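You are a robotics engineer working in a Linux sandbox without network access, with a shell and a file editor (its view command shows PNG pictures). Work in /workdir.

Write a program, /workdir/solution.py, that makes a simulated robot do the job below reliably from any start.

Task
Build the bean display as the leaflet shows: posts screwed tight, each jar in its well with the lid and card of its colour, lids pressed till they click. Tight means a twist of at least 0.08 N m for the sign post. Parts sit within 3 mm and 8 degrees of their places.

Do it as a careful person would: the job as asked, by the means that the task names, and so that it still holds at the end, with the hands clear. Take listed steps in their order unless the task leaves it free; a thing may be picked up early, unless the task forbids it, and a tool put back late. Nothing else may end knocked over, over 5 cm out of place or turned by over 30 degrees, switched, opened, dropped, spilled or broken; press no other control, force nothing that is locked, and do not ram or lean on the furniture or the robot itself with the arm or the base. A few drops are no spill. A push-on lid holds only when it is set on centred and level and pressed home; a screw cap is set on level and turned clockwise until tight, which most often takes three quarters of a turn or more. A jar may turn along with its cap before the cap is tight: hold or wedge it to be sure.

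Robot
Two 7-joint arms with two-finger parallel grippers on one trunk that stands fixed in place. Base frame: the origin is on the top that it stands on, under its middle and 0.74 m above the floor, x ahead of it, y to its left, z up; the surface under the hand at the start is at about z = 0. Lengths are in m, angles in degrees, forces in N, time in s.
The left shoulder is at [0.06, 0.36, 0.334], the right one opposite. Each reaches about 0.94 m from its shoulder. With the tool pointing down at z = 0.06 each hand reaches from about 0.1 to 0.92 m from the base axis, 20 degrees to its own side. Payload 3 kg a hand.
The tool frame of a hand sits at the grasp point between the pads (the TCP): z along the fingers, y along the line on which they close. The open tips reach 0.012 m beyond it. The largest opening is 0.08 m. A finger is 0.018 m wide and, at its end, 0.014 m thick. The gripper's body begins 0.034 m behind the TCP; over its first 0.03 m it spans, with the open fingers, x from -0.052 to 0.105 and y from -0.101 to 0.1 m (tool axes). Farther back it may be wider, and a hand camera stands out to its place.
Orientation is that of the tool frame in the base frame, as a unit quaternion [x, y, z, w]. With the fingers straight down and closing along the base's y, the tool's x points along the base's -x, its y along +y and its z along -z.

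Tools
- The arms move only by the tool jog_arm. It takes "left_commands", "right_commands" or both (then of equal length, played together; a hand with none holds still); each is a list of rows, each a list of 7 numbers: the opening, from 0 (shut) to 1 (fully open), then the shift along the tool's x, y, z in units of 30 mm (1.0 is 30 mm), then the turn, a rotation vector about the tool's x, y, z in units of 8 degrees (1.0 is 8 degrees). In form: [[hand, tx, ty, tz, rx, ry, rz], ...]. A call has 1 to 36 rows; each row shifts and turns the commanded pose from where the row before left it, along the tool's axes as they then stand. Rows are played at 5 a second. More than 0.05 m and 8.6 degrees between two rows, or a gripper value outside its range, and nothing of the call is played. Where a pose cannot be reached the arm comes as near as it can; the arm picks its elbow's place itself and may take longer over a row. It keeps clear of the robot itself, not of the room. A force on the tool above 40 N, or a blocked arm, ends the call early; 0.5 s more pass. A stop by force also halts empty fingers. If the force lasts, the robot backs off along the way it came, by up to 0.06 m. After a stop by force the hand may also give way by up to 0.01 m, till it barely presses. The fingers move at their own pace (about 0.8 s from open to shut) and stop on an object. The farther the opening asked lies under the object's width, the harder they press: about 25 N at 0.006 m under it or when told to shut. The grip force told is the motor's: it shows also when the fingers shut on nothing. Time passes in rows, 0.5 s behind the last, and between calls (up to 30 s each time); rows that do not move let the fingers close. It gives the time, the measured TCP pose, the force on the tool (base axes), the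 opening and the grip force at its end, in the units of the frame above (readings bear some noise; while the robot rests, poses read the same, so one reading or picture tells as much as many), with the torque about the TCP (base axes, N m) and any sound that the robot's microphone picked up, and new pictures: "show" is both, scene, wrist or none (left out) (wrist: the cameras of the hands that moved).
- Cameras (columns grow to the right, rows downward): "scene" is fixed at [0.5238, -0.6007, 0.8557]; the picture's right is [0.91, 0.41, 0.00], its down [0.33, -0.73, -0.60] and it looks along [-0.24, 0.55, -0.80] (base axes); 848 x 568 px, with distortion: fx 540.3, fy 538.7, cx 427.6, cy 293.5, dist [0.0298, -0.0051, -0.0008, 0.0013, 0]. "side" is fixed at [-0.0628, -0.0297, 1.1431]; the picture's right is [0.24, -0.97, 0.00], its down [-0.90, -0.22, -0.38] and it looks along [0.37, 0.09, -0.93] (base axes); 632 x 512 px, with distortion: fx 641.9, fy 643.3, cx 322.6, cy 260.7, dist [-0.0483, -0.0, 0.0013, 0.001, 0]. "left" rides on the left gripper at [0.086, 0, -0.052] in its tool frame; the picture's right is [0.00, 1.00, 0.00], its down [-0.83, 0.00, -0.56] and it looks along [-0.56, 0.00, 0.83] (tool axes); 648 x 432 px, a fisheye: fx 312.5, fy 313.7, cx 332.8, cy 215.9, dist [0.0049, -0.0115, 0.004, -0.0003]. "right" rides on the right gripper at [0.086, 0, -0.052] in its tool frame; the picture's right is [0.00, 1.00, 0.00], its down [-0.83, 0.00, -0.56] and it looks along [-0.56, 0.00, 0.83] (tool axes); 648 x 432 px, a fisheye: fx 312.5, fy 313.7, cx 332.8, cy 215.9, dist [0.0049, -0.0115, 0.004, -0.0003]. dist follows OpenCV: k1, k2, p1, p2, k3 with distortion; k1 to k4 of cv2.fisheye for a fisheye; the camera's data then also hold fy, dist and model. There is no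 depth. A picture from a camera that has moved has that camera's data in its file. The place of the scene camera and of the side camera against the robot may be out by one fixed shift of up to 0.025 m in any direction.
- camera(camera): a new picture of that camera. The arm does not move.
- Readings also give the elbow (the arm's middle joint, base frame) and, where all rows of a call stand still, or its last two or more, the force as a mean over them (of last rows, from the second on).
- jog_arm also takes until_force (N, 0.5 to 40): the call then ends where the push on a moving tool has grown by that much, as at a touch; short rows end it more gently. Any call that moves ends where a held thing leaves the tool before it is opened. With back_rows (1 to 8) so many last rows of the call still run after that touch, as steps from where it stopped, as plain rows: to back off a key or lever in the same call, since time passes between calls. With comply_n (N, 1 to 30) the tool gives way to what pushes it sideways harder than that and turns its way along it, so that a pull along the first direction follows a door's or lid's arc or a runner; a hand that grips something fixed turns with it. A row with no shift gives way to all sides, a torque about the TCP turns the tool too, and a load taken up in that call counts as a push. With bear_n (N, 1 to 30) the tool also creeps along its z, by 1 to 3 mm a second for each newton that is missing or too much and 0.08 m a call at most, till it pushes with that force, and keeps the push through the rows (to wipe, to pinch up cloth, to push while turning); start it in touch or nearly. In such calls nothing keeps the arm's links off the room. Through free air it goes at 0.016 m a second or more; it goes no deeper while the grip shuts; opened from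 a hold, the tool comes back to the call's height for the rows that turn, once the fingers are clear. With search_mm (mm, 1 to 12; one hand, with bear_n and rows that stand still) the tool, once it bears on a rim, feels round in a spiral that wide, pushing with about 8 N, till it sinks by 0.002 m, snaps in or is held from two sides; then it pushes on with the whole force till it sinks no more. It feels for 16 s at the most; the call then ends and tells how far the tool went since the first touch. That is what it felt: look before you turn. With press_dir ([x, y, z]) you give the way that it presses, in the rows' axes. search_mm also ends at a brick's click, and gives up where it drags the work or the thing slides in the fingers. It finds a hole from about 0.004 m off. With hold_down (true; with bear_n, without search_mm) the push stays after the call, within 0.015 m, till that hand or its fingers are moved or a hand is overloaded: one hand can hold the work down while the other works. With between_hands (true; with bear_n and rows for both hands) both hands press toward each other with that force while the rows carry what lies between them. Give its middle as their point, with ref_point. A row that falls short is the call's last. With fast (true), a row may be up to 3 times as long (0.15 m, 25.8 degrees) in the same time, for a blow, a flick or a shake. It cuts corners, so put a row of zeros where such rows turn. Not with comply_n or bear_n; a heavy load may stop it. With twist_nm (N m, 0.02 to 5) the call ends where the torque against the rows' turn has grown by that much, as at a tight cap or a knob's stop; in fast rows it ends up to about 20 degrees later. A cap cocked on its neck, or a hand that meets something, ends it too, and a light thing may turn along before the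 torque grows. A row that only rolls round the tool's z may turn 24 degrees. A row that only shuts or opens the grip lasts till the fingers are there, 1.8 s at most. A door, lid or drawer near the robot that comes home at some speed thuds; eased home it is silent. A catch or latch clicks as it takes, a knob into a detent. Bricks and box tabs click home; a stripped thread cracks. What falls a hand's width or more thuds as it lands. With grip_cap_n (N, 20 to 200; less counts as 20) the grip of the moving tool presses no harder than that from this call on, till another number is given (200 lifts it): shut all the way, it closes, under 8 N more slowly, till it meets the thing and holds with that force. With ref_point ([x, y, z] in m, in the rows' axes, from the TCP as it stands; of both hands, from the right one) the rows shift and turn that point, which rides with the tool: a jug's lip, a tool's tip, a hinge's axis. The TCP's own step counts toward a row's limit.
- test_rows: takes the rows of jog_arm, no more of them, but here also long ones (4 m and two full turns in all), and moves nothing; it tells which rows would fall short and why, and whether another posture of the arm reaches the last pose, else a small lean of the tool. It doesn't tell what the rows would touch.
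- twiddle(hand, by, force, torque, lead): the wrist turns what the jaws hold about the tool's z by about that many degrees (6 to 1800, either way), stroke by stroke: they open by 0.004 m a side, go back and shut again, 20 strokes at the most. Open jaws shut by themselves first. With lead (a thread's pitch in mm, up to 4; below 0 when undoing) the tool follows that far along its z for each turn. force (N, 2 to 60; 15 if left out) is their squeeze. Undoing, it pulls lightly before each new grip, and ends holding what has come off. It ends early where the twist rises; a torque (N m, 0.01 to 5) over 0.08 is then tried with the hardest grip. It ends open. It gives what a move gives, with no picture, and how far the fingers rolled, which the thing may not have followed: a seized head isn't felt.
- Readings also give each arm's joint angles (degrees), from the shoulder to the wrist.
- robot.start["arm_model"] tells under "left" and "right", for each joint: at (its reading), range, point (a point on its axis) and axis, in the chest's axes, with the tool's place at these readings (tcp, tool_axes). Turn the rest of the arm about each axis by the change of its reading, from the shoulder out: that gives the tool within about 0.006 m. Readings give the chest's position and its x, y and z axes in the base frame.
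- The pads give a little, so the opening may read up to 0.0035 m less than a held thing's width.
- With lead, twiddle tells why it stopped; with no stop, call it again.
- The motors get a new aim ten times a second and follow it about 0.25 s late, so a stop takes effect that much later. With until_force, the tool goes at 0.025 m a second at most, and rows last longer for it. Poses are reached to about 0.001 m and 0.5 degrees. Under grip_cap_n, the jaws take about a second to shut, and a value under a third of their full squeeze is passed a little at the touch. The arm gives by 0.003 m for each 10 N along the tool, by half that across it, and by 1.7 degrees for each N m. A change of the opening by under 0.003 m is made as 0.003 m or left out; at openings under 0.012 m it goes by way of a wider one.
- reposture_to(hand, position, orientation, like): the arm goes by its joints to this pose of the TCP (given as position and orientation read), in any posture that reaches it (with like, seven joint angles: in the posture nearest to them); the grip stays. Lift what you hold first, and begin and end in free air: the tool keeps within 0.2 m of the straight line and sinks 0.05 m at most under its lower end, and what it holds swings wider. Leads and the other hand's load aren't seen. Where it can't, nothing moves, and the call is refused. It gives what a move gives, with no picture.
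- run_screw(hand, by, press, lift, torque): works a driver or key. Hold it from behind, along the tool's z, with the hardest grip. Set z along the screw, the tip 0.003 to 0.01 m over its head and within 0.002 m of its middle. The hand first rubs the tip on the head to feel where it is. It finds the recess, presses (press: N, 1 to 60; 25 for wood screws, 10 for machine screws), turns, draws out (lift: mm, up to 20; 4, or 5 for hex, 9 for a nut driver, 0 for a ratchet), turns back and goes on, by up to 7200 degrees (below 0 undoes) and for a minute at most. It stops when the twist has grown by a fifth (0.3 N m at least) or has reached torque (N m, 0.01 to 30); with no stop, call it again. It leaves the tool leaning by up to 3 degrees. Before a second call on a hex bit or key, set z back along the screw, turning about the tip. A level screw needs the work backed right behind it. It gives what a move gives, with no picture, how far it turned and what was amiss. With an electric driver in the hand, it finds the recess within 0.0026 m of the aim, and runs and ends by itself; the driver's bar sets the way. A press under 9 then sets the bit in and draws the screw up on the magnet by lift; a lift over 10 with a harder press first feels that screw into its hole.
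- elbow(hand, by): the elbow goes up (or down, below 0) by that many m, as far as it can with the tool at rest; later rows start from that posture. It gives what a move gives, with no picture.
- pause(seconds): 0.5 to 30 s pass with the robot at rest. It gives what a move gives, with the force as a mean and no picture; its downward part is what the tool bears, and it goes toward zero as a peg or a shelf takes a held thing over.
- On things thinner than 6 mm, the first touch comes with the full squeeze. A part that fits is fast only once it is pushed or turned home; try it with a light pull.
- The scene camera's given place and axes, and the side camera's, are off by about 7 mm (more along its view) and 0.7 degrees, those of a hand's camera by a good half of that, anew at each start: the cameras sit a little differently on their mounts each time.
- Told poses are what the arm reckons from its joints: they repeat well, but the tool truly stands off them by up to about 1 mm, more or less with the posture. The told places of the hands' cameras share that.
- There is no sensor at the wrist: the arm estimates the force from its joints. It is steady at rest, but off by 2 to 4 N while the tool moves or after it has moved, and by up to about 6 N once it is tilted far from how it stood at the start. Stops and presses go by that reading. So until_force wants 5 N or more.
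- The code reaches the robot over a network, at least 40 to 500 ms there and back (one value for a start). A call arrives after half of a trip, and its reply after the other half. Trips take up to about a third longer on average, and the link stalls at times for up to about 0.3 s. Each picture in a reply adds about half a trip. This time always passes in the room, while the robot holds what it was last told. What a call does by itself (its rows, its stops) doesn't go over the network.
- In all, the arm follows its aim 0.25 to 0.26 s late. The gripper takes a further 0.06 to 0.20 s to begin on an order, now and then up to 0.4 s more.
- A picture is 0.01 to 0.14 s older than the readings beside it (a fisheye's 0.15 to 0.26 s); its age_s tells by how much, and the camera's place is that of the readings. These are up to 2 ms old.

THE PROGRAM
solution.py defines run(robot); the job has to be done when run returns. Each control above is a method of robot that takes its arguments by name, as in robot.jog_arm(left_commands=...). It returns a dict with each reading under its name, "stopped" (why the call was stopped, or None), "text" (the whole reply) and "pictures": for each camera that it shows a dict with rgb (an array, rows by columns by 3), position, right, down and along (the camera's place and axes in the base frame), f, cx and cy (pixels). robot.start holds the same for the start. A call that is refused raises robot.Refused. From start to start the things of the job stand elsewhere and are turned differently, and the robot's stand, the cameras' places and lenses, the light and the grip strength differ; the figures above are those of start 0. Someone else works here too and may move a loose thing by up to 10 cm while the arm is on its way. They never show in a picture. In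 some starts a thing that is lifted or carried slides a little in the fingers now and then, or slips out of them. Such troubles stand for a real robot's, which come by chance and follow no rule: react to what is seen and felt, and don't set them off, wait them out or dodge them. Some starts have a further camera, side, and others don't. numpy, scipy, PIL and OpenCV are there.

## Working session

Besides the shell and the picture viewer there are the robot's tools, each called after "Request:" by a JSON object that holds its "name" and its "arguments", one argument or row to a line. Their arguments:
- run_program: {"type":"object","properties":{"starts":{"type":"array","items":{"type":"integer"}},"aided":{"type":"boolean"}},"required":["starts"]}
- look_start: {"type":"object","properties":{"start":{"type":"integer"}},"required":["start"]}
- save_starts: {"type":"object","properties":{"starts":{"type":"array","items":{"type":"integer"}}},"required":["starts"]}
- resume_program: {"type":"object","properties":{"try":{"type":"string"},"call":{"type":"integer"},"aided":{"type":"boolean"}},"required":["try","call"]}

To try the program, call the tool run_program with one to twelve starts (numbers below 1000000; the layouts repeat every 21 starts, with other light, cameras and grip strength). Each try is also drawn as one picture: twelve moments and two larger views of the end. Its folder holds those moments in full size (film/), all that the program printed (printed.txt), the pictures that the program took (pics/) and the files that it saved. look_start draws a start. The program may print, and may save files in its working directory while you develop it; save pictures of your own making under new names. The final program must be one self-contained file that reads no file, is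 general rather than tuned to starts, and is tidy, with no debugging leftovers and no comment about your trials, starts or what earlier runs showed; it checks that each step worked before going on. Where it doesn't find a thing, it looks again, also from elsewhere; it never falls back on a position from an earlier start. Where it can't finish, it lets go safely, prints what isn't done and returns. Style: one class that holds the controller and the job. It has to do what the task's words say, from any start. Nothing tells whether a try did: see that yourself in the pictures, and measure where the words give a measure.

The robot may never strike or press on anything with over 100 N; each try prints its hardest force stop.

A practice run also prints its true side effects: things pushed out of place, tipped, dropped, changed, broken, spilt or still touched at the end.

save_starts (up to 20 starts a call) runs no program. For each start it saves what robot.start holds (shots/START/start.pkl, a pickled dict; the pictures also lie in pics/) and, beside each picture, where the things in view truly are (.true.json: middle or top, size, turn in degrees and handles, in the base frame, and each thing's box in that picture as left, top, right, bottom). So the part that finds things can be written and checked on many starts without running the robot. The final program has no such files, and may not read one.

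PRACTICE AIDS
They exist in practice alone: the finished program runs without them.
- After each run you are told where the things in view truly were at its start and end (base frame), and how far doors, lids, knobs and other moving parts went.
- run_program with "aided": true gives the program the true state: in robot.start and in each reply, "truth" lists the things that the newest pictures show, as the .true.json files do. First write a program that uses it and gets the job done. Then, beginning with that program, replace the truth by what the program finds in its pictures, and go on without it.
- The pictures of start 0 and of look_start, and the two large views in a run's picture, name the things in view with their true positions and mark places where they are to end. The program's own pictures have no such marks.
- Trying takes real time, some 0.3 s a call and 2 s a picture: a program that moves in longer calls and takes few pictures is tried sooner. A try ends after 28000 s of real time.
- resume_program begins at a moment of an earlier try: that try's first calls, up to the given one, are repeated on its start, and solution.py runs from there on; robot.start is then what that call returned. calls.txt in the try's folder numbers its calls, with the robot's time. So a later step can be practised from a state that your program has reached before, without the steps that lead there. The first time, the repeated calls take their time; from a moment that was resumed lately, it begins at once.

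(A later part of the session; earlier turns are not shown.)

```bash
cd /workdir/dev; cat p0*.py p1_geom.py 2>/dev/null
```

```text
"""Builds the bean display: posts, jars, lids, cards, header sign and finials, in the leaflet's order.

Things are found with the hand cameras, which are calibrated on the display's base. Every grasp and
every way is planned against a model of the arms and of all that stands on the table. Lengths are in
metres and angles in degrees. A thing's frame has its origin in the middle of its underside, z up.
"""
import heapq
import itertools
from types import SimpleNamespace as Record

import cv2
import numpy as np
from scipy.ndimage import gaussian_filter1d
from scipy.optimize import least_squares
from scipy.spatial.transform import Rotation

HANDS = ("left", "right")
SIDE = {"left": 1, "right": -1}
COLOURS = ("red", "green", "blue", "yellow")
STEPS = ("post", "jar", "lid", "card", "sign", "finial")
EX, EY, UP = np.eye(3)
FULL_OPENING = 0.08
CAMERA_AT = np.array([0.086, 0.0, -0.052])
CAMERA_ALONG = np.array([-0.562, 0.0, 0.827])
FOLDED = np.array([0.0, -25, 0, 130, 0, 75, 0])

# The base, in its own frame: x toward its back, y to the left.
BASE_TOP = 0.028
BASE_HALF = (0.064, 0.185)
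HOLE_X, HOLE_Y, HOLE_RADIUS = 0.044, 0.165, 0.0033
WELL_X, WELL_RADIUS, WELL_DEPTH = 0.004, 0.0265, 0.014
SLOT_X, SLOT_HALF, SLOT_DEPTH = -0.047, (0.0025, 0.029), 0.014
STATIONS = (0.126, 0.042, -0.042, -0.126)

# The loose parts.
STUD, WOOD, PIN = 0.010, 0.095, 0.058
WOOD_RADIUS, PIN_RADIUS = 0.009, 0.004
JAR_RADIUS, JAR_HEIGHT, LABEL = 0.0254, 0.062, (0.014, 0.047)
LID_RADIUS, LID_HEIGHT, LID_DEPTH = 0.026, 0.015, 0.010
FINIAL_RADIUS, FINIAL_HEIGHT, FINIAL_DEPTH = 0.010, 0.026, 0.013
CARD_HALF, SIGN_HALF = (0.002, 0.028, 0.023), (0.009, 0.18, 0.0225)
SIGN_HOLE_RADIUS = 0.005
HOLDER_TOP, RACK_FLOOR = 0.018, 0.005

# The coloured discs of the leaflet's view from above.
DISC_RADIUS, DISC_HEIGHT, DISC_PITCH, LEAFLET_LEAN = 0.0118, 0.0467, 0.0417, 33
DISCS_AT = np.array([0.026, -0.102, 0.0])

# How each kind is handled: its width between the pads; how deep it goes into its seat, and how far short
# of that it may stop; the turns that leave it the same; the heights and shifts at which it may be gripped.
ROUND, FLAT = np.arange(0, 360, 15), np.array([0, 180])
HANDLING = {kind: Record(**dict(zip(("width", "depth", "short", "turns", "heights", "shifts"), row)))
            for kind, row in {
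    "post": (2 * PIN_RADIUS, STUD, 0.005, ROUND, (0.136,), (0,)),
    "jar": (2 * JAR_RADIUS, WELL_DEPTH, 0.003, ROUND, (0.043, 0.049), (0,)),
    "lid": (2 * LID_RADIUS, LID_DEPTH, 0.005, ROUND, (0.0145,), (0,)),
    "card": (2 * CARD_HALF[0], SLOT_DEPTH, 0.002, FLAT, (0.044, 0.049), (0, 0.01, -0.01, 0.018, -0.018)),
    "sign": (2 * SIGN_HALF[0], PIN, 0.003, FLAT, (0.038, 0.044, 0.0495), (0, 0.01, -0.01, 0.02, -0.02)),
    "finial": (2 * FINIAL_RADIUS, FINIAL_DEPTH, 0.006, ROUND, (0.0155, 0.022), (0, 0.005, -0.005)),
}.items()}
PITCHES = (0, 15, -15, 30, -30, 42, -42, 52)
# The lids leave the fingers no room to open lower down, so a card slides the last of its way by itself.
CARD_SLIDE = 0.007
# Room that the fingers leave, and how high over a seat's mouth the hand travels and takes its aim.
APPROACH_PLAY, RELEASE_PLAY, NARROWEST, RISE, HOVER = 0.016, 0.006, 0.012, 0.055, 0.014
TIGHT, THREAD_PITCH, CLICK_FORCE = 0.08, 1.0, 30

WANTED = [("post", None, 2), ("finial", None, 2), ("sign", None, 1),
          *((kind, colour, 1) for kind in ("jar", "lid", "card", "disc") for colour in COLOURS)]


# ---------------------------------------------------------------------------------------- geometry

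def unit(v):
    return v / (np.linalg.norm(v, axis=-1, keepdims=True) + 1e-12)


def spin(axis, degrees):
    """The rotation matrices about an axis by one or many angles."""
    angles = np.radians(np.asarray(degrees, float))[..., None, None]
    cross = np.cross(np.eye(3), axis)
    return np.eye(3) + np.sin(angles) * cross + (1 - np.cos(angles)) * (cross @ cross)


def turn_vector(matrices):
    return Rotation.from_matrix(matrices).as_rotvec(degrees=True)


def turn_matrix(vectors):
    return Rotation.from_rotvec(vectors, degrees=True).as_matrix()


def levelled(R, axis=UP):
    """R after the least turn that brings its given axis upright."""
    now = R @ axis
    cross = np.cross(now, UP)
    angle = np.degrees(np.arctan2(np.linalg.norm(cross, axis=-1), now[..., 2]))
    return turn_matrix(unit(cross) * angle[..., None]) @ R


def lean(R):
    return np.degrees(np.arccos(np.clip(R[..., 2, 2], -1, 1)))


def heading(R):
    return np.degrees(np.arctan2(R[..., 1, 0], R[..., 0, 0]))


def pointing_down(yaw=0.0, pitch=0.0):
    """The tool's axes; a positive pitch lifts the hand camera's side."""
    return spin(UP, yaw) @ np.diag([-1.0, 1.0, -1.0]) @ spin(EY, pitch)


def solid(centre, half, rounding=0.0, R=np.eye(3)):
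    """A box whose upright edges are rounded; with full rounding, a cylinder."""
    return Record(centre=np.array(centre, float), half=np.array(half, float), rounding=rounding, R=R)


def cylinder(radius, low, high, x=0.0, y=0.0):
    return solid([x, y, (low + high) / 2], [radius, radius, (high - low) / 2], radius)


def placed(solids, p, R):
    return [solid(p + R @ s.centre, s.half, s.rounding, R @ s.R) for s in solids]


def part(kind, p, R=np.eye(3), colour=None):
    """A thing, or a site for one; so much of it is sunk out of sight, and its host is what it sits on."""
    return Record(kind=kind, colour=colour, p=np.array(p, float), R=R, sunk=SLOT_DEPTH * (kind == "card"),
                  match=0.0, cover=0.0, host=None)


def distance_to(body, points):
    """The signed distance of points from a solid."""
    q = np.abs((points - body.centre) @ body.R) - body.half
    x, y, z = q[..., 0] + body.rounding, q[..., 1] + body.rounding, q[..., 2]
    flat = np.hypot(np.maximum(x, 0), np.maximum(y, 0)) + np.minimum(np.maximum(x, y), 0) - body.rounding
    return np.hypot(np.maximum(flat, 0), np.maximum(z, 0)) + np.minimum(np.maximum(flat, z), 0)


def gap_to(solids, centres, radii, enough=0.06):
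    """For each of many sets of balls, its least distance from the solids, up to what is enough."""
    middle = centres.mean(1)
    extent = (np.linalg.norm(centres - middle[:, None], axis=-1) + radii).max(1)
    least = np.full(len(centres), enough)
    for body in solids:
        near = distance_to(body, middle) - extent < least
        if near.any():
            least[near] = np.minimum(least[near], (distance_to(body, centres[near]) - radii).min(1))
    return least


def gap_between(centres, radii, others, other_radii):
    """For each of many sets of balls, its least distance from other balls."""
    square = ((centres ** 2).sum(-1)[..., None] + (others ** 2).sum(-1)[..., None, :]
              - 2 * centres @ np.swapaxes(others, -1, -2))
    return (np.sqrt(np.maximum(square, 0)) - radii[:, None] - other_radii).min((1, 2))


def balls_in(low, high, radius):
    """Balls (x, y, z, radius) that fill a box."""
    spans = [np.linspace(a + radius, b - radius, int(np.ceil((b - a) / radius / 2 - 0.1)))
             if b - a > 2.2 * radius else [(a + b) / 2] for a, b in zip(low, high)]
    return np.array(np.meshgrid(*spans, [radius])).reshape(4, -1).T


def balls_along(start, end, radius, count):
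    return np.c_[np.linspace(start, end, count), np.full(count, radius)]


def hand_balls(hand, opening):
    """The gripper, its camera and the last link, in the tool frame."""
    pad = opening / 2
    finger = np.vstack([balls_in([-0.009, pad, -0.006], [0.009, pad + 0.0145, 0.012], 0.0025),
                        balls_in([-0.010, pad + 0.004, -0.015], [0.010, pad + 0.020, -0.007], 0.004),
                        balls_in([-0.010, pad + 0.002, -0.034], [0.010, pad + 0.026, -0.017], 0.004)])
    ring = spin(UP, np.arange(0, 360, 30)) @ [0.036, 0.0, -0.114]
    return np.vstack([finger, finger * [1, -1, 1, 1], np.c_[ring, np.full(len(ring), 0.009)],
                      balls_in([-0.021, -0.103, -0.046], [0.021, 0.103, -0.034], 0.006),
                      balls_along([0, -0.082, -0.058], [0, 0.082, -0.058], 0.023, 9),
                      balls_along([0, -0.078, -0.094], [0, 0.078, -0.094], 0.026, 8),
                      balls_in([-0.053, -0.018, -0.080], [-0.029, 0.018, -0.042], 0.006),
                      balls_along([0.035, 0, -0.090], [0.07, 0, -0.073], 0.009, 3),
                      [[0.093, 0, -0.062, 0.021], [0, 0, -0.088, 0.034], [0, 0, -0.150, 0.045],
                       [0, SIDE[hand] * 0.062, -0.130, 0.032]]])


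# What each kind of thing takes up, in its own frame.
BULK = {
    "base": [solid([0, 0, BASE_TOP / 2], [*BASE_HALF, BASE_TOP / 2], 0.004)],
    "post": [cylinder(WOOD_RADIUS, -STUD, WOOD), cylinder(PIN_RADIUS, WOOD, WOOD + PIN)],
    "jar": [cylinder(JAR_RADIUS, 0, JAR_HEIGHT)],
    "lid": [cylinder(LID_RADIUS, 0, LID_HEIGHT)],
    "card": [solid([0, 0, CARD_HALF[2]], CARD_HALF)],
    "sign": [solid([0, 0, SIGN_HALF[2]], SIGN_HALF)],
    "finial": [cylinder(FINIAL_RADIUS, 0, FINIAL_HEIGHT)],
    "holder": [solid([0, 0, HOLDER_TOP / 2], [0.023, 0.052, HOLDER_TOP / 2])],
    "rack": [solid([0, 0, 0.008], [0.045, 0.082, 0.008])],
    "leaflet": [solid([0.086, 0, 0.127], [0.005, 0.215, 0.156], R=spin(EY, 33)),
                solid([0.13, 0, 0.03], [0.07, 0.215, 0.03])],
}
# The table and the walls ahead and behind; the robot's mast and the feet of its arms.
ROOM = [solid([0.3, 0, -0.5], [1.5, 1.5, 0.5]), solid([1.215, 0, 0.5], [0.5, 1.5, 1]),
        solid([-0.95, 0, 0.5], [0.5, 1.5, 1])]
MAST = [cylinder(0.052, 0, 0.07), cylinder(0.04, 0, 0.09), solid([-0.02, 0, 0.096], [0.094, 0.028, 0.013], 0.005),
        solid([-0.09, 0, 0.55], [0.021, 0.021, 0.47], 0.021, spin(EY, -11.3))]
FEET = [piece for y in (0.36, -0.36) for piece in (
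    cylinder(0.060, 0, 0.3, 0.06, y), cylinder(0.085, 0.25, 0.42, 0.06, y),
    solid([0.02, y, 0.04], [0.114, 0.085, 0.04], 0.07), solid([-0.018, y, 0.008], [0.085, 0.102, 0.008], 0.01))]
# Until the table has been surveyed, anything may stand here.
UNSEEN = [solid([0.35, 0, 0.09], [0.4, 0.9, 0.09]), solid([0.67, 0, 0.135], [0.1, 0.9, 0.135])]


def bulk_of(thing, margin=0.0):
    return [solid(s.centre, s.half + margin, s.rounding + margin, s.R)
            for s in placed(BULK[thing.kind], thing.p, thing.R)]


def balls_of(kind):
    """Balls that stand for a thing, in its own frame."""
    return np.vstack([balls_in(s.centre - s.half, s.centre + s.half, max(s.half.min(), 0.005)) for s in BULK[kind]])


def altered(thing, **changes):
    return Record(**{**vars(thing), **changes})


def midway(things, lengthwise):
    """The pose on the table amid some things, with its y along the given direction."""
    return (np.mean([thing.p for thing in things], 0) * [1, 1, 0],
            spin(UP, np.degrees(np.arctan2(-lengthwise[0], lengthwise[1]))))


def grips_for(kind):
    """The poses that a thing may have in the tool frame, the plainest first."""
    how, grips = HANDLING[kind], []
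    for height, shift, pitch in itertools.product(how.heights, how.shifts, PITCHES):
        R = pointing_down(90, pitch)
        lowest = 0.0025 + 0.012 * abs(R[2, 2]) + 0.009 * abs(R[2, 0])
        cost = (abs(pitch) / (5 if kind == "post" else 20) + abs(shift) / (max(how.shifts) or 1) * 0.8
                + abs(height - how.heights[0]) / 0.007)
        grips.append(Record(p=-R.T @ [0, shift, max(height, lowest)], R=R.T, cost=cost))
    return sorted(grips, key=lambda grip: grip.cost)


def tool_at(thing, grip, turns):
    """The tool's poses for a grip on a thing, turned about the thing's axis."""
    R = thing.R @ spin(UP, turns) @ grip.R.T
    return thing.p - R @ grip.p, R


# -------------------------------------------------------------------------------------- kinematics

def arm_from(start, hand):
    """An arm's joints and the balls that stand for its links, in the base frame."""
    model = start["arm_model"][hand]
    chest, origin = np.array(start["chest axes"]).T, np.array(start["chest position"])
    point, axis = np.array(model["point"]) @ chest.T + origin, unit(np.array(model["axis"]) @ chest.T)
    R = Rotation.from_matrix(chest @ np.array(model["tool_axes"]).T).as_matrix()
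    tcp = chest @ model["tcp"] + origin
    shoulder, upper, elbow, wrist = point[1], point[2], point[3], point[5]
    forearm = axis[4] * np.sign(axis[4] @ (elbow - wrist))
    inner = -SIDE[hand] * axis[5]
    links = [(1, balls_along(shoulder - 0.07 * axis[1], shoulder + 0.07 * axis[1], 0.064, 3)),
             (1, balls_along(0.7 * shoulder + 0.3 * upper, 0.1 * shoulder + 0.9 * upper, 0.064, 4)),
             (3, balls_along(elbow - 0.055 * axis[3], elbow + 0.055 * axis[3], 0.060, 3)),
             (4, balls_along(wrist + 0.31 * forearm, wrist + 0.21 * forearm, 0.062, 3)),
             (4, balls_along(wrist + 0.16 * forearm + 0.06 * inner,
                             wrist + 0.06 * forearm + 0.08 * inner, 0.044, 3)),
             (4, balls_along(wrist + 0.075 * inner, wrist, 0.056, 3)),
             (5, balls_along(tcp - 0.19 * R[:, 2], tcp - 0.25 * R[:, 2], 0.048, 2))]
    return Record(at=np.array(model["at"]), limits=np.array(model["range"]).T, point=point, axis=axis,
                  tcp=tcp, R=R, balls=np.vstack([balls for _, balls in links]),
                  link=np.concatenate([[link] * len(balls) for link, balls in links]))


def link_motions(arm, q):
    """How each link is turned and shifted in the postures q, from where the model has it."""
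    R, t = np.tile(np.eye(3), (len(q), 1, 1)), np.zeros((len(q), 3))
    turns, shifts = [], []
    for j in range(7):
        pivot = R @ arm.point[j] + t
        R = R @ spin(arm.axis[j], q[:, j] - arm.at[j])
        t = pivot - R @ arm.point[j]
        turns.append(R)
        shifts.append(t)
    return np.stack(turns, 1), np.stack(shifts, 1)


def tool_pose(arm, q):
    turns, shifts = link_motions(arm, q)
    return turns[:, 6] @ arm.tcp + shifts[:, 6], turns[:, 6] @ arm.R


def link_balls(arm, q):
    turns, shifts = link_motions(arm, q)
    return np.einsum("nmij,mj->nmi", turns[:, arm.link], arm.balls[:, :3]) + shifts[:, arm.link]


def solve_arm(arm, q, p, R, rounds=30, ease=True):
    """Postures near q that bring the tool to the poses, and which of them truly do."""
    q = np.array(q, float)
    low, high = arm.limits[0] + 3, arm.limits[1] - 3
    for count in range(rounds + 1):
        turns, shifts = link_motions(arm, q)
        tip = turns[:, 6] @ arm.tcp + shifts[:, 6]
        twist = np.radians(turn_vector(R @ np.swapaxes(turns[:, 6] @ arm.R, 1, 2)))
        error = np.c_[p - tip, 0.3 * twist]
        if count == rounds:
            return q, np.linalg.norm(error, axis=1) < 0.001
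        axes = np.einsum("njab,jb->nja", turns, arm.axis)
        pivots = np.einsum("njab,jb->nja", turns, arm.point) + shifts
        jacobian = np.concatenate([np.cross(axes, tip[:, None] - pivots), 0.3 * axes], 2)
        room = np.minimum(q - low, high - q)
        willing = np.clip(room / 8, 0.03, 1)[..., None]
        drift = np.zeros_like(q)
        if ease and count < rounds - 4:
            drift = np.radians(np.clip(12 - room, 0, 12) * np.sign(low + high - 2 * q)) / 3
        normal = np.swapaxes(jacobian, 1, 2) @ (jacobian * willing) + 1e-4 * np.eye(6)
        rest = error - np.einsum("nj,njk->nk", drift, jacobian)
        step = np.degrees(drift + ((jacobian * willing) @ np.linalg.solve(normal, rest[..., None]))[..., 0])
        q = np.clip(q + step / np.maximum(1, np.abs(step).max(1, keepdims=True) / 20), low, high)


def seed_postures(arm, hand, p, R):
    """For each pose, first guesses with the elbow upright and swung to either side."""
    offset = p - 0.2 * R[:, :, 2] - arm.point[0]
    bearing = -SIDE[hand] * np.degrees(np.arctan2(offset[:, 1], offset[:, 0]))
    roll = bearing + SIDE[hand] * heading(R @ np.diag([-1.0, 1.0, -1.0]))
    seeds = []
    for swing, wrist in ((0, 0), (45, 50), (-45, -50), (20, 110), (-20, -110)):
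        q = np.tile([swing, 15, -swing, 140, wrist, 25 if abs(wrist) < 90 else 0, -wrist], (len(p), 1)) * 1.0
        q[:, 0] += bearing
        q[:, 6] = (q[:, 6] + roll + 225) % 360 - 225
        seeds.append(np.clip(q, arm.limits[0] + 10, arm.limits[1] - 10))
    return np.stack(seeds, 1)


def strain(arm, q):
    """How awkward postures are: near a joint's end, or with the elbow or the wrist swung out."""
    room = np.minimum(q - arm.limits[0], arm.limits[1] - q)
    room[..., 3] = np.minimum(room[..., 3] * 2, q[..., 3] - 30)
    return ((np.clip(1 - room / 22, 0, None) ** 2).sum(-1) * 3
            + (q[..., 2] / 110) ** 2 + (q[..., 4] / 110) ** 2)
```

```bash
cd /workdir/dev; cat p2_vision.py
```

```text
# ---------------------------------------------------------------------------------------- outlines
# An outline has a row for each sample of an edge: its point, the way out of its face, that face's
# normal and the next face's. The edge shows where only the first of the two faces is seen.

def edge(paint, point, outward, own, other):
    return paint, np.hstack(np.broadcast_arrays(*np.atleast_2d(point, outward, own, other)))


def round_edges(profile, count=36, x=0.0, y=0.0):
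    """The edges of a turned shape; each of its corners (radius, height) names the paint from there on."""
    corners = np.array([corner[:2] for corner in profile])
    paints = [corner[2] for corner in profile]
    along = unit(np.diff(corners, axis=0))
    normals = along[:, ::-1] * [1, -1]
    angles, half_step, axis = np.arange(count) * 360 / count, 180 / count, np.array([x, y, 0])

    def ring(v, turn=0.0):
        return spin(UP, angles + turn) @ [v[0], 0, v[1]]

    edges = []
    for i, paint in enumerate(paints[:-1]):
        for corner, j, sign in ((i, i - 1, -1), (i + 1, i + 1, 1)):
            if paint and corners[corner, 0] > 0:
                other = normals[j] if 0 <= j < len(normals) and paints[j] == paint else -normals[i]
                edges.append(edge(paint, axis + ring(corners[corner]), ring(sign * along[i]),
                                  ring(normals[i]), ring(other)))
        samples = int(np.ceil(abs(corners[i + 1, 1] - corners[i, 1]) / 0.004)) if paint else 0
        for share in (np.arange(samples) + 0.5) / max(samples, 1):
            point = axis + ring(corners[i] + share * (corners[i + 1] - corners[i]))
            edges += [edge(paint, point, ring([1, 0], sign * 90), ring(normals[i], -sign * half_step),
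                           ring(normals[i], sign * half_step)) for sign in (-1, 1)]
    return edges


def rim_points(half, way, spacing):
    """Points along the side of a rectangle that lies in the given direction."""
    along = half * (1 - np.abs(way))
    count = int(np.clip(2 * np.linalg.norm(along) / spacing, 1, 30))
    return half * way + along * (1.8 * (np.arange(count)[:, None] + 0.5) / count - 0.9)


def box_edges(paint, half, spacing=0.005):
    half, ways = np.array(half), np.vstack([np.eye(3), -np.eye(3)])
    return [edge(paint, half * (UP + own) + rim_points(half * (1 - np.abs(own)), way, spacing), way, own, way)
            for own in ways for way in ways if own @ way == 0]


def hollow_edges(x, y, z, radius, count, deep=True):
    """The rim of a hole; of a shallow one only the part behind which its shaded wall is seen."""
    radial = spin(UP, np.arange(count) * 360 / count) @ EX
    return [edge("shade", [x, y, z] + radius * radial, -radial, UP, -UP if deep else radial + 0.12 * UP)]


def base_edges():
    edges = box_edges("wood", [*BASE_HALF, BASE_TOP / 2], 0.01)
    for way in (EX, EY, -EX, -EY):
        edges.append(edge("shade", BASE_TOP * UP + rim_points(np.r_[BASE_HALF, 0], way, 0.01),
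                          way, UP, 0.1 * UP - way))
        for y in STATIONS:
            rim = [SLOT_X, y, BASE_TOP] + rim_points(np.r_[SLOT_HALF, 0], way, 0.008)
            edges += [edge("shade", rim, -way, UP, 0.2 * UP + side * way) for side in (-1, 1)]
    for y in STATIONS:
        edges += hollow_edges(WELL_X, y, BASE_TOP, WELL_RADIUS, 36, deep=False)
    return edges + [rim for y in (HOLE_Y, -HOLE_Y) for rim in hollow_edges(HOLE_X, y, BASE_TOP, HOLE_RADIUS, 10)]


def outline_of(edges):
    rows = np.vstack([rows for _, rows in edges])
    point, outward, own, other = np.split(rows, 4, axis=1)
    return Record(point=point, tangent=unit(np.cross(own, outward)), own=own, other=other,
                  paint=np.concatenate([[paint] * len(rows) for paint, rows in edges]))


DOME = [(FINIAL_RADIUS * np.cos(a), FINIAL_HEIGHT + FINIAL_RADIUS * (np.sin(a) - 1), "brass")
        for a in np.radians([0, 15, 30, 45, 60, 75])]
PIN_PROFILE = [(PIN_RADIUS, WOOD, "brass"), (PIN_RADIUS, WOOD + PIN, "brass"), (0, WOOD + PIN, None)]
# The paint "own" stands for a thing's own colour.
OUTLINES = {kind: outline_of(edges) for kind, edges in {
    "base": base_edges(),
    "post": [rim for rim in round_edges([(WOOD_RADIUS, 0, "timber"), (WOOD_RADIUS, WOOD, None), *PIN_PROFILE], 20)
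             if rim[1][0, 2] != WOOD],
    "pin": round_edges([(PIN_RADIUS, WOOD + 2 * SIGN_HALF[2], "brass"), *PIN_PROFILE[1:]], 24),
    "jar": round_edges([(JAR_RADIUS, LABEL[0], "own"), (JAR_RADIUS, LABEL[1], None)], 48),
    "lid": round_edges([(LID_RADIUS, 0, "own"), (LID_RADIUS, LID_HEIGHT, "own"), (0, LID_HEIGHT, None)], 48),
    "finial": round_edges([(FINIAL_RADIUS, 0, "brass"), *DOME, (0, FINIAL_HEIGHT, None)], 24),
    "card": box_edges("own", CARD_HALF, 0.004),
    "sign": box_edges("dark", SIGN_HALF) + [rim for y in (HOLE_Y, -HOLE_Y) for rim in
                                            hollow_edges(0, y, 2 * SIGN_HALF[2], SIGN_HOLE_RADIUS, 16)],
    "disc": round_edges([(DISC_RADIUS, 0, "own"), (0, 0, None)], 24),
}.items()}
# A label's colour fades where the cosine at which it is seen is under this.
GLARE = {"jar": 0.25}
# For each paint: the middle and half width of its hue, and its least saturation.
PAINTS = {"red": (358, 13, 0.40), "green": (138, 30, 0.20), "blue": (219, 20, 0.35),
          "yellow": (44, 11, 0.50), "brass": (42, 11, 0.45), "wood": (20, 13, 0.17), "timber": (20, 15, 0.15)}
# These paints are told from what lies behind them by being darker.
DARKER = ("dark", "timber")


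# ---------------------------------------------------------------------------------------- pictures

def project(view, points):
    q = (points - view.p) @ view.R
    radius = np.hypot(q[..., 0], q[..., 1]) + 1e-12
    angle = np.arctan2(radius, q[..., 2])
    return q[..., :2] * (angle * np.polyval(view.lens, angle ** 2) / radius)[..., None] * view.focal + view.centre


def on_level(view, pixels, z):
    """Where the rays through pixels meet the height z."""
    flat = (pixels - view.centre) / view.focal
    angle = radius = np.linalg.norm(flat, axis=-1, keepdims=True)
    for _ in range(5):
        angle = radius / np.polyval(view.lens, angle ** 2)
    rays = np.concatenate([unit(flat) * np.sin(angle), np.cos(angle)], -1) @ view.R.T
    return view.p + rays * (z - view.p[2]) / np.minimum(rays[..., 2:], -0.05)


def sample(image, pixels):
    return cv2.remap(image, pixels.astype(np.float32), None, cv2.INTER_LINEAR)


def ramp(value, low, high):
    return np.clip((value - low) / (high - low), 0, 1)


def paint_map(view, paint):
    """How much each pixel looks like a paint, from 0 to 1."""
    if paint not in view.maps:
        if not view.maps:
            view.maps["hsv"] = cv2.split(cv2.cvtColor(cv2.GaussianBlur(view.rgb, (0, 0), 0.7), cv2.COLOR_RGB2HSV))
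        hue, saturation, value = view.maps["hsv"]
        if paint == "dark":
            around = cv2.medianBlur(np.minimum(value[::4, ::4], 255).astype(np.uint8), 51)
            likeness = ramp(value / (cv2.resize(around, value.shape[::-1]) + 1.0), 0.85, 0.4) * ramp(saturation, 0.42, 0.3)
        else:
            middle, width, least = PAINTS[paint]
            likeness = (ramp(np.abs((hue - middle + 180) % 360 - 180), width + 3, width - 3)
                        * ramp(saturation, 0.75 * least, 1.25 * least) * ramp(value, 8, 16))
        view.maps[paint] = likeness.astype(np.float32)
    return view.maps[paint]


def hidden(eye, points, solids):
    """Which points lie behind one of the solids."""
    blocked = np.zeros(len(points), bool)
    if not solids:
        return blocked
    turns, half = np.array([s.R for s in solids]), np.array([s.half for s in solids])[:, None]
    origin = (eye - np.array([s.centre for s in solids]))[:, None] @ turns
    ray = (points - eye) @ turns + 1e-9
    ends = (np.array([-half, half]) - origin) / ray
    enter, leave = ends.min(0).max(-1), ends.max(0).min(-1)
    square = (ray[..., :2] ** 2).sum(-1)
    nearest = -(origin * ray)[..., :2].sum(-1) / square
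    rounding = np.array([s.rounding for s in solids])[:, None]
    reach = np.hypot(half[..., 0] - rounding, half[..., 1] - rounding) + rounding
    inside = (reach ** 2 - ((origin + nearest[..., None] * ray)[..., :2] ** 2).sum(-1)) / square
    chord = np.sqrt(np.maximum(inside, 0))
    enter, leave = np.maximum(enter, nearest - chord), np.minimum(leave, nearest + chord)
    return ((enter < leave) & (leave > 0) & (enter < 1 - 0.002 / np.linalg.norm(ray, axis=-1))).any(0)


def hand_solids(width):
    """What the gripper hides from its own camera, in the tool frame."""
    return [solid([0, 0, -0.07], [0.033, 0.11, 0.037])] + [piece for side in (-1, 1) for piece in (
        solid([0, side * (width / 2 + 0.008), 0.003], [0.0105, 0.009, 0.0105]),
        solid([0, side * (width / 2 + 0.015), -0.021], [0.012, 0.015, 0.016]))]


def in_frame(view, pixels, margin=4):
    size = np.array(view.rgb.shape[1::-1])
    return (((pixels > margin) & (pixels < size - 1 - margin)).all(-1)
            & (np.linalg.norm(pixels - view.centre, axis=-1) < view.focal[0] - margin))


def showing(view, thing, solids):
    """Which samples of a thing's outline a view shows, and how many it would if nothing were in the way."""
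    outline = OUTLINES[thing.kind]
    toward = unit((view.p - thing.p) @ thing.R - outline.point)
    rows = np.flatnonzero(((outline.own * toward).sum(1) > GLARE.get(thing.kind, 0))
                          & ((outline.other * toward).sum(1) <= 0) & (outline.point[:, 2] >= thing.sunk))
    points = outline.point[rows] @ thing.R.T + thing.p
    return rows[in_frame(view, project(view, points)) & ~hidden(view.p, points, view.solids + solids)], len(rows)


def find_edges(view, thing, rows, reach):
    """How far from the outline's samples, in pixels, the picture has their edges, and how surely."""
    outline = OUTLINES[thing.kind]
    points = outline.point[rows] @ thing.R.T + thing.p
    pixels = project(view, points)
    slopes = (project(view, points[:, None] + 1e-4 * np.eye(3)) - pixels[:, None]) / 1e-4
    along = unit(np.einsum("ni,nij->nj", outline.tangent[rows] @ thing.R.T, slopes))
    across = along[:, ::-1] * [-1, 1]
    steps = np.arange(-2 * np.ceil(reach) - 6, 2 * np.ceil(reach) + 7) / 2
    line = pixels[:, None] + steps[:, None] * across[:, None]
    profile = sum(sample(view.rgb, line + shift * along[:, None]) for shift in (-0.7, 0, 0.7)) / 3
    change = 2 * gaussian_filter1d(profile, 1.6, axis=1, order=1)
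    strength = np.linalg.norm(change, axis=2)
    brightening = change.sum(2) / (profile.sum(2) + 30)
    fitting = ramp(-brightening, 0.01, 0.06)
    for paint in set(outline.paint[rows]) - {"shade"}:
        these = outline.paint[rows] == paint
        likeness = sample(paint_map(view, thing.colour if paint == "own" else paint), line[these])
        inside, outside = np.roll(likeness, 3, 1), np.roll(likeness, -5, 1)
        fitting[these] = (ramp(inside, 0.1, 0.4) * ramp(brightening[these], 0.01, 0.06) if paint in DARKER
                          else ramp(inside - outside, 0.05, 0.6))
    peak = (strength >= np.roll(strength, 1, 1)) & (strength > np.roll(strength, -1, 1)) & (np.abs(steps) <= reach)
    fitting *= peak * ramp(strength, 2, 5)
    best = (fitting * np.sqrt(strength) * np.exp(-(steps / reach) ** 2)).argmax(1).clip(1, len(steps) - 2)
    before, at, after = (strength[np.arange(len(rows)), best + shift] for shift in (-1, 0, 1))
    offset = steps[best] + np.clip(0.25 * (before - after) / np.minimum(before - 2 * at + after, -1e-6), -0.5, 0.5)
    pull = np.einsum("nij,nj->ni", slopes, across)
    return offset, fitting[np.arange(len(rows)), best], np.c_[pull, np.radians(np.cross(points - thing.p, pull))]


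def fit(views, thing, freedom, reaches, solids):
    """A copy of the thing, moved so that its outline lies on the pictures' edges.

    Each row of freedom is a likely shift and turn. The copy's match is the share of its outline that
    was found, its cover how many whole outlines were in sight, and its doubt the spread left.
    """
    thing = altered(thing, match=0.0, cover=0.0)
    moved = np.zeros(len(freedom))
    for reach in reaches:
        shown = [(view, *showing(view, thing, solids)) for view in views]
        found = [find_edges(view, thing, rows, reach) for view, rows, _ in shown if len(rows) > 5]
        if not found:
            thing.match = thing.cover = 0.0
            return thing
        offset, sure, pull = (np.concatenate(column) for column in zip(*found))
        pull, step = pull @ freedom.T, np.zeros(len(freedom))
        for scale in reach * np.array([0.6, 0.4, 0.25, 0.2]):
            weight = sure / (1 + ((offset - pull @ step) / scale) ** 2) / max(1, reach / 2) ** 2
            normal = (pull.T * weight) @ pull + np.eye(len(freedom))
            step = np.linalg.solve(normal, pull.T @ (weight * offset) - moved)
        moved += step
        thing.p, thing.R = thing.p + step @ freedom[:, :3], turn_matrix(step @ freedom[:, 3:]) @ thing.R
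        thing.match = np.mean(sure * ramp(np.abs(offset - pull @ step), 2.2, 1.0))
        thing.cover = sum(len(rows) / max(whole, 1) for _, rows, whole in shown)
        thing.doubt = np.sqrt(np.diag(freedom.T @ np.linalg.solve(normal, freedom)))
    return thing


def certainty(thing):
    return thing.match * thing.cover / (thing.cover + 0.3)


def reaches(view, p, error):
    """Ever shorter reaches, in pixels, for a thing that may be off by so much."""
    return np.geomspace(max(4.0, error * view.focal[0] / np.linalg.norm(p - view.p)), 2, 4)


def free(*spreads):
    """The freedom of a pose whose six parts may be off by so much."""
    return np.diag(spreads)[np.flatnonzero(spreads)]


# ----------------------------------------------------------------------------------------- finding

def mounted(view, mount):
    """Puts a view where its camera truly is: off the told place by the mount's shift and turn."""
    view.p, view.R = view.told_p + view.told_R @ mount[:3], view.told_R @ turn_matrix(mount[3:])
    return view


def find_bar(views, kind, paint, half, height):
    """The long flat-topped thing whose top best fills with a paint while its surroundings don't."""
    cell = 0.004
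    grid = [0.0, -0.75, height] + cell * np.moveaxis(np.mgrid[:165, :375, :1], 0, -1)[:, :, 0]
    total, count = np.log(0.1), 1.0
    for view in views:
        pixels = project(view, grid)
        seen = in_frame(view, pixels) & (np.linalg.norm(grid - view.p, axis=-1) < 0.6)
        seen[seen] = ~hidden(view.p, grid[seen], view.solids[:5])
        total, count = total + seen * np.log(0.1 + sample(paint_map(view, paint), pixels)), count + seen
    likeness = np.exp(total / count).astype(np.float32)
    offsets = cell * np.moveaxis(np.mgrid[-55:56, -55:56], 0, -1)
    best = (-np.inf,)
    for yaw in range(-40, 41, 2):
        local = np.abs(offsets @ spin(UP, yaw)[:2, :2])
        inner, outer = (local < half).all(-1), (local < np.add(half, 0.02)).all(-1)
        kernel = inner / inner.sum() - 0.5 * (outer & ~inner) / (outer & ~inner).sum()
        _, score, _, (column, row) = cv2.minMaxLoc(cv2.filter2D(likeness, -1, kernel, borderType=cv2.BORDER_CONSTANT))
        best = max(best, (score, yaw, row, column))
    return part(kind, grid[best[2], best[3]] * [1, 1, 0], spin(UP, best[1]))


def solve_mount(views, sightings):
    """The camera's mount, and the base's pose, that best explain where the views showed the base."""
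    def misfit(x):
        top, R = x[6:9] + BASE_TOP * UP, spin(UP, x[9])
        errors = [x[:3] / 0.008, x[3:6] / 0.8, [x[8] / 0.0007]]
        for view, seen in zip(views, sightings):
            turn = view.told_R @ turn_matrix(x[3:6]) @ view.R.T
            place = view.told_p + view.told_R @ x[:3] + turn @ (seen.p + BASE_TOP * seen.R[:, 2] - view.p)
            errors += [(place - top) / 0.0005, turn_vector(turn @ seen.R @ R.T) / [0.15, 0.3, 0.08]]
        return np.concatenate(errors)

    guess = np.r_[np.zeros(6), sightings[0].p, heading(sightings[0].R)]
    x = least_squares(misfit, guess, x_scale=[0.005] * 3 + [1] * 3 + [0.005] * 3 + [1], loss="soft_l1").x
    return x[:6], x[6:9], spin(UP, x[9])


# How each kind is spotted: its paint, the height of the paint's middle, the paint's least and greatest
# area, and the height at which the kind stands.
SPOTS = {"jar": ("own", 0.03, 1e-4, 3e-3, 0.0), "lid": ("own", 0.011, 7e-4, 4e-3, 0.0),
         "card": ("own", 0.033, 8e-5, 4e-3, RACK_FLOOR), "finial": ("brass", 0.014, 1.2e-4, 1e-3, 0.0),
         "post": ("brass", 0.148, 3e-5, 9e-4, HOLDER_TOP), "disc": ("own", DISC_HEIGHT, 1e-4, 9e-4, DISC_HEIGHT)}


def sliding(kind, spread):
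    """The freedom of a thing that stands on the table."""
    return free(spread, spread, 0, 0, 0, 1000 * spread if kind in ("card", "sign", "base") else 0)


def spot(view, kind, colour, solids):
    """All that may be a thing of this kind and colour in one view."""
    paint, height, least, greatest, floor = SPOTS[kind]
    mask = paint_map(view, colour if paint == "own" else paint) > 0.5
    _, _, blobs, middles = cv2.connectedComponentsWithStats(mask.astype(np.uint8))
    found = []
    for area, p in zip(blobs[1:, cv2.CC_STAT_AREA], on_level(view, middles[1:], height)):
        away = np.linalg.norm(p - view.p)
        if not (least < area * (away / view.focal[0]) ** 2 < greatest and away < 0.62 and -0.06 < p[0] < 0.68):
            continue
        p = np.r_[p[:2] + (kind == "jar") * 0.7 * JAR_RADIUS * unit((p - view.p)[:2]), floor]
        R = spin(EY, LEAFLET_LEAN - 90) if kind == "disc" else np.eye(3)
        thing = fit([view], part(kind, p, R, colour), sliding(kind, 0.015), reaches(view, p, 0.014), solids)
        if thing.match > 0.45 and thing.cover > 0.4:
            found.append(thing)
    return found


def search(views, kind, colour, solids):
    """The places of a kind and colour that the views agree on, the surest first."""
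    if kind == "sign":
        rough = find_bar(views, "sign", "dark", SIGN_HALF[:2], 2 * SIGN_HALF[2])
        spotted = [part("sign", rough.p + shift * rough.R[:, 0], rough.R) for shift in (0, 0.009, -0.009, 0.018, -0.018)]
    else:
        spotted = [thing for view in views for thing in spot(view, kind, colour, solids)]
    tried, found = [], []
    for thing in sorted(spotted, key=certainty, reverse=True):
        if all(np.linalg.norm(thing.p - other.p) > 0.005 for other in tried + found) and len(found) < 8:
            tried.append(thing)
            near = sorted(views, key=lambda view: np.linalg.norm(view.p - thing.p))[:12]
            near = [view for view in near if np.linalg.norm(view.p - thing.p) < 0.6] or near
            found.append(fit(near, thing, sliding(kind, 0.005), (5, 3, 2.5), solids))
    found.sort(key=certainty, reverse=True)
    return [t for i, t in enumerate(found) if all(np.linalg.norm(t.p - other.p) > 0.018 for other in found[:i])]
```

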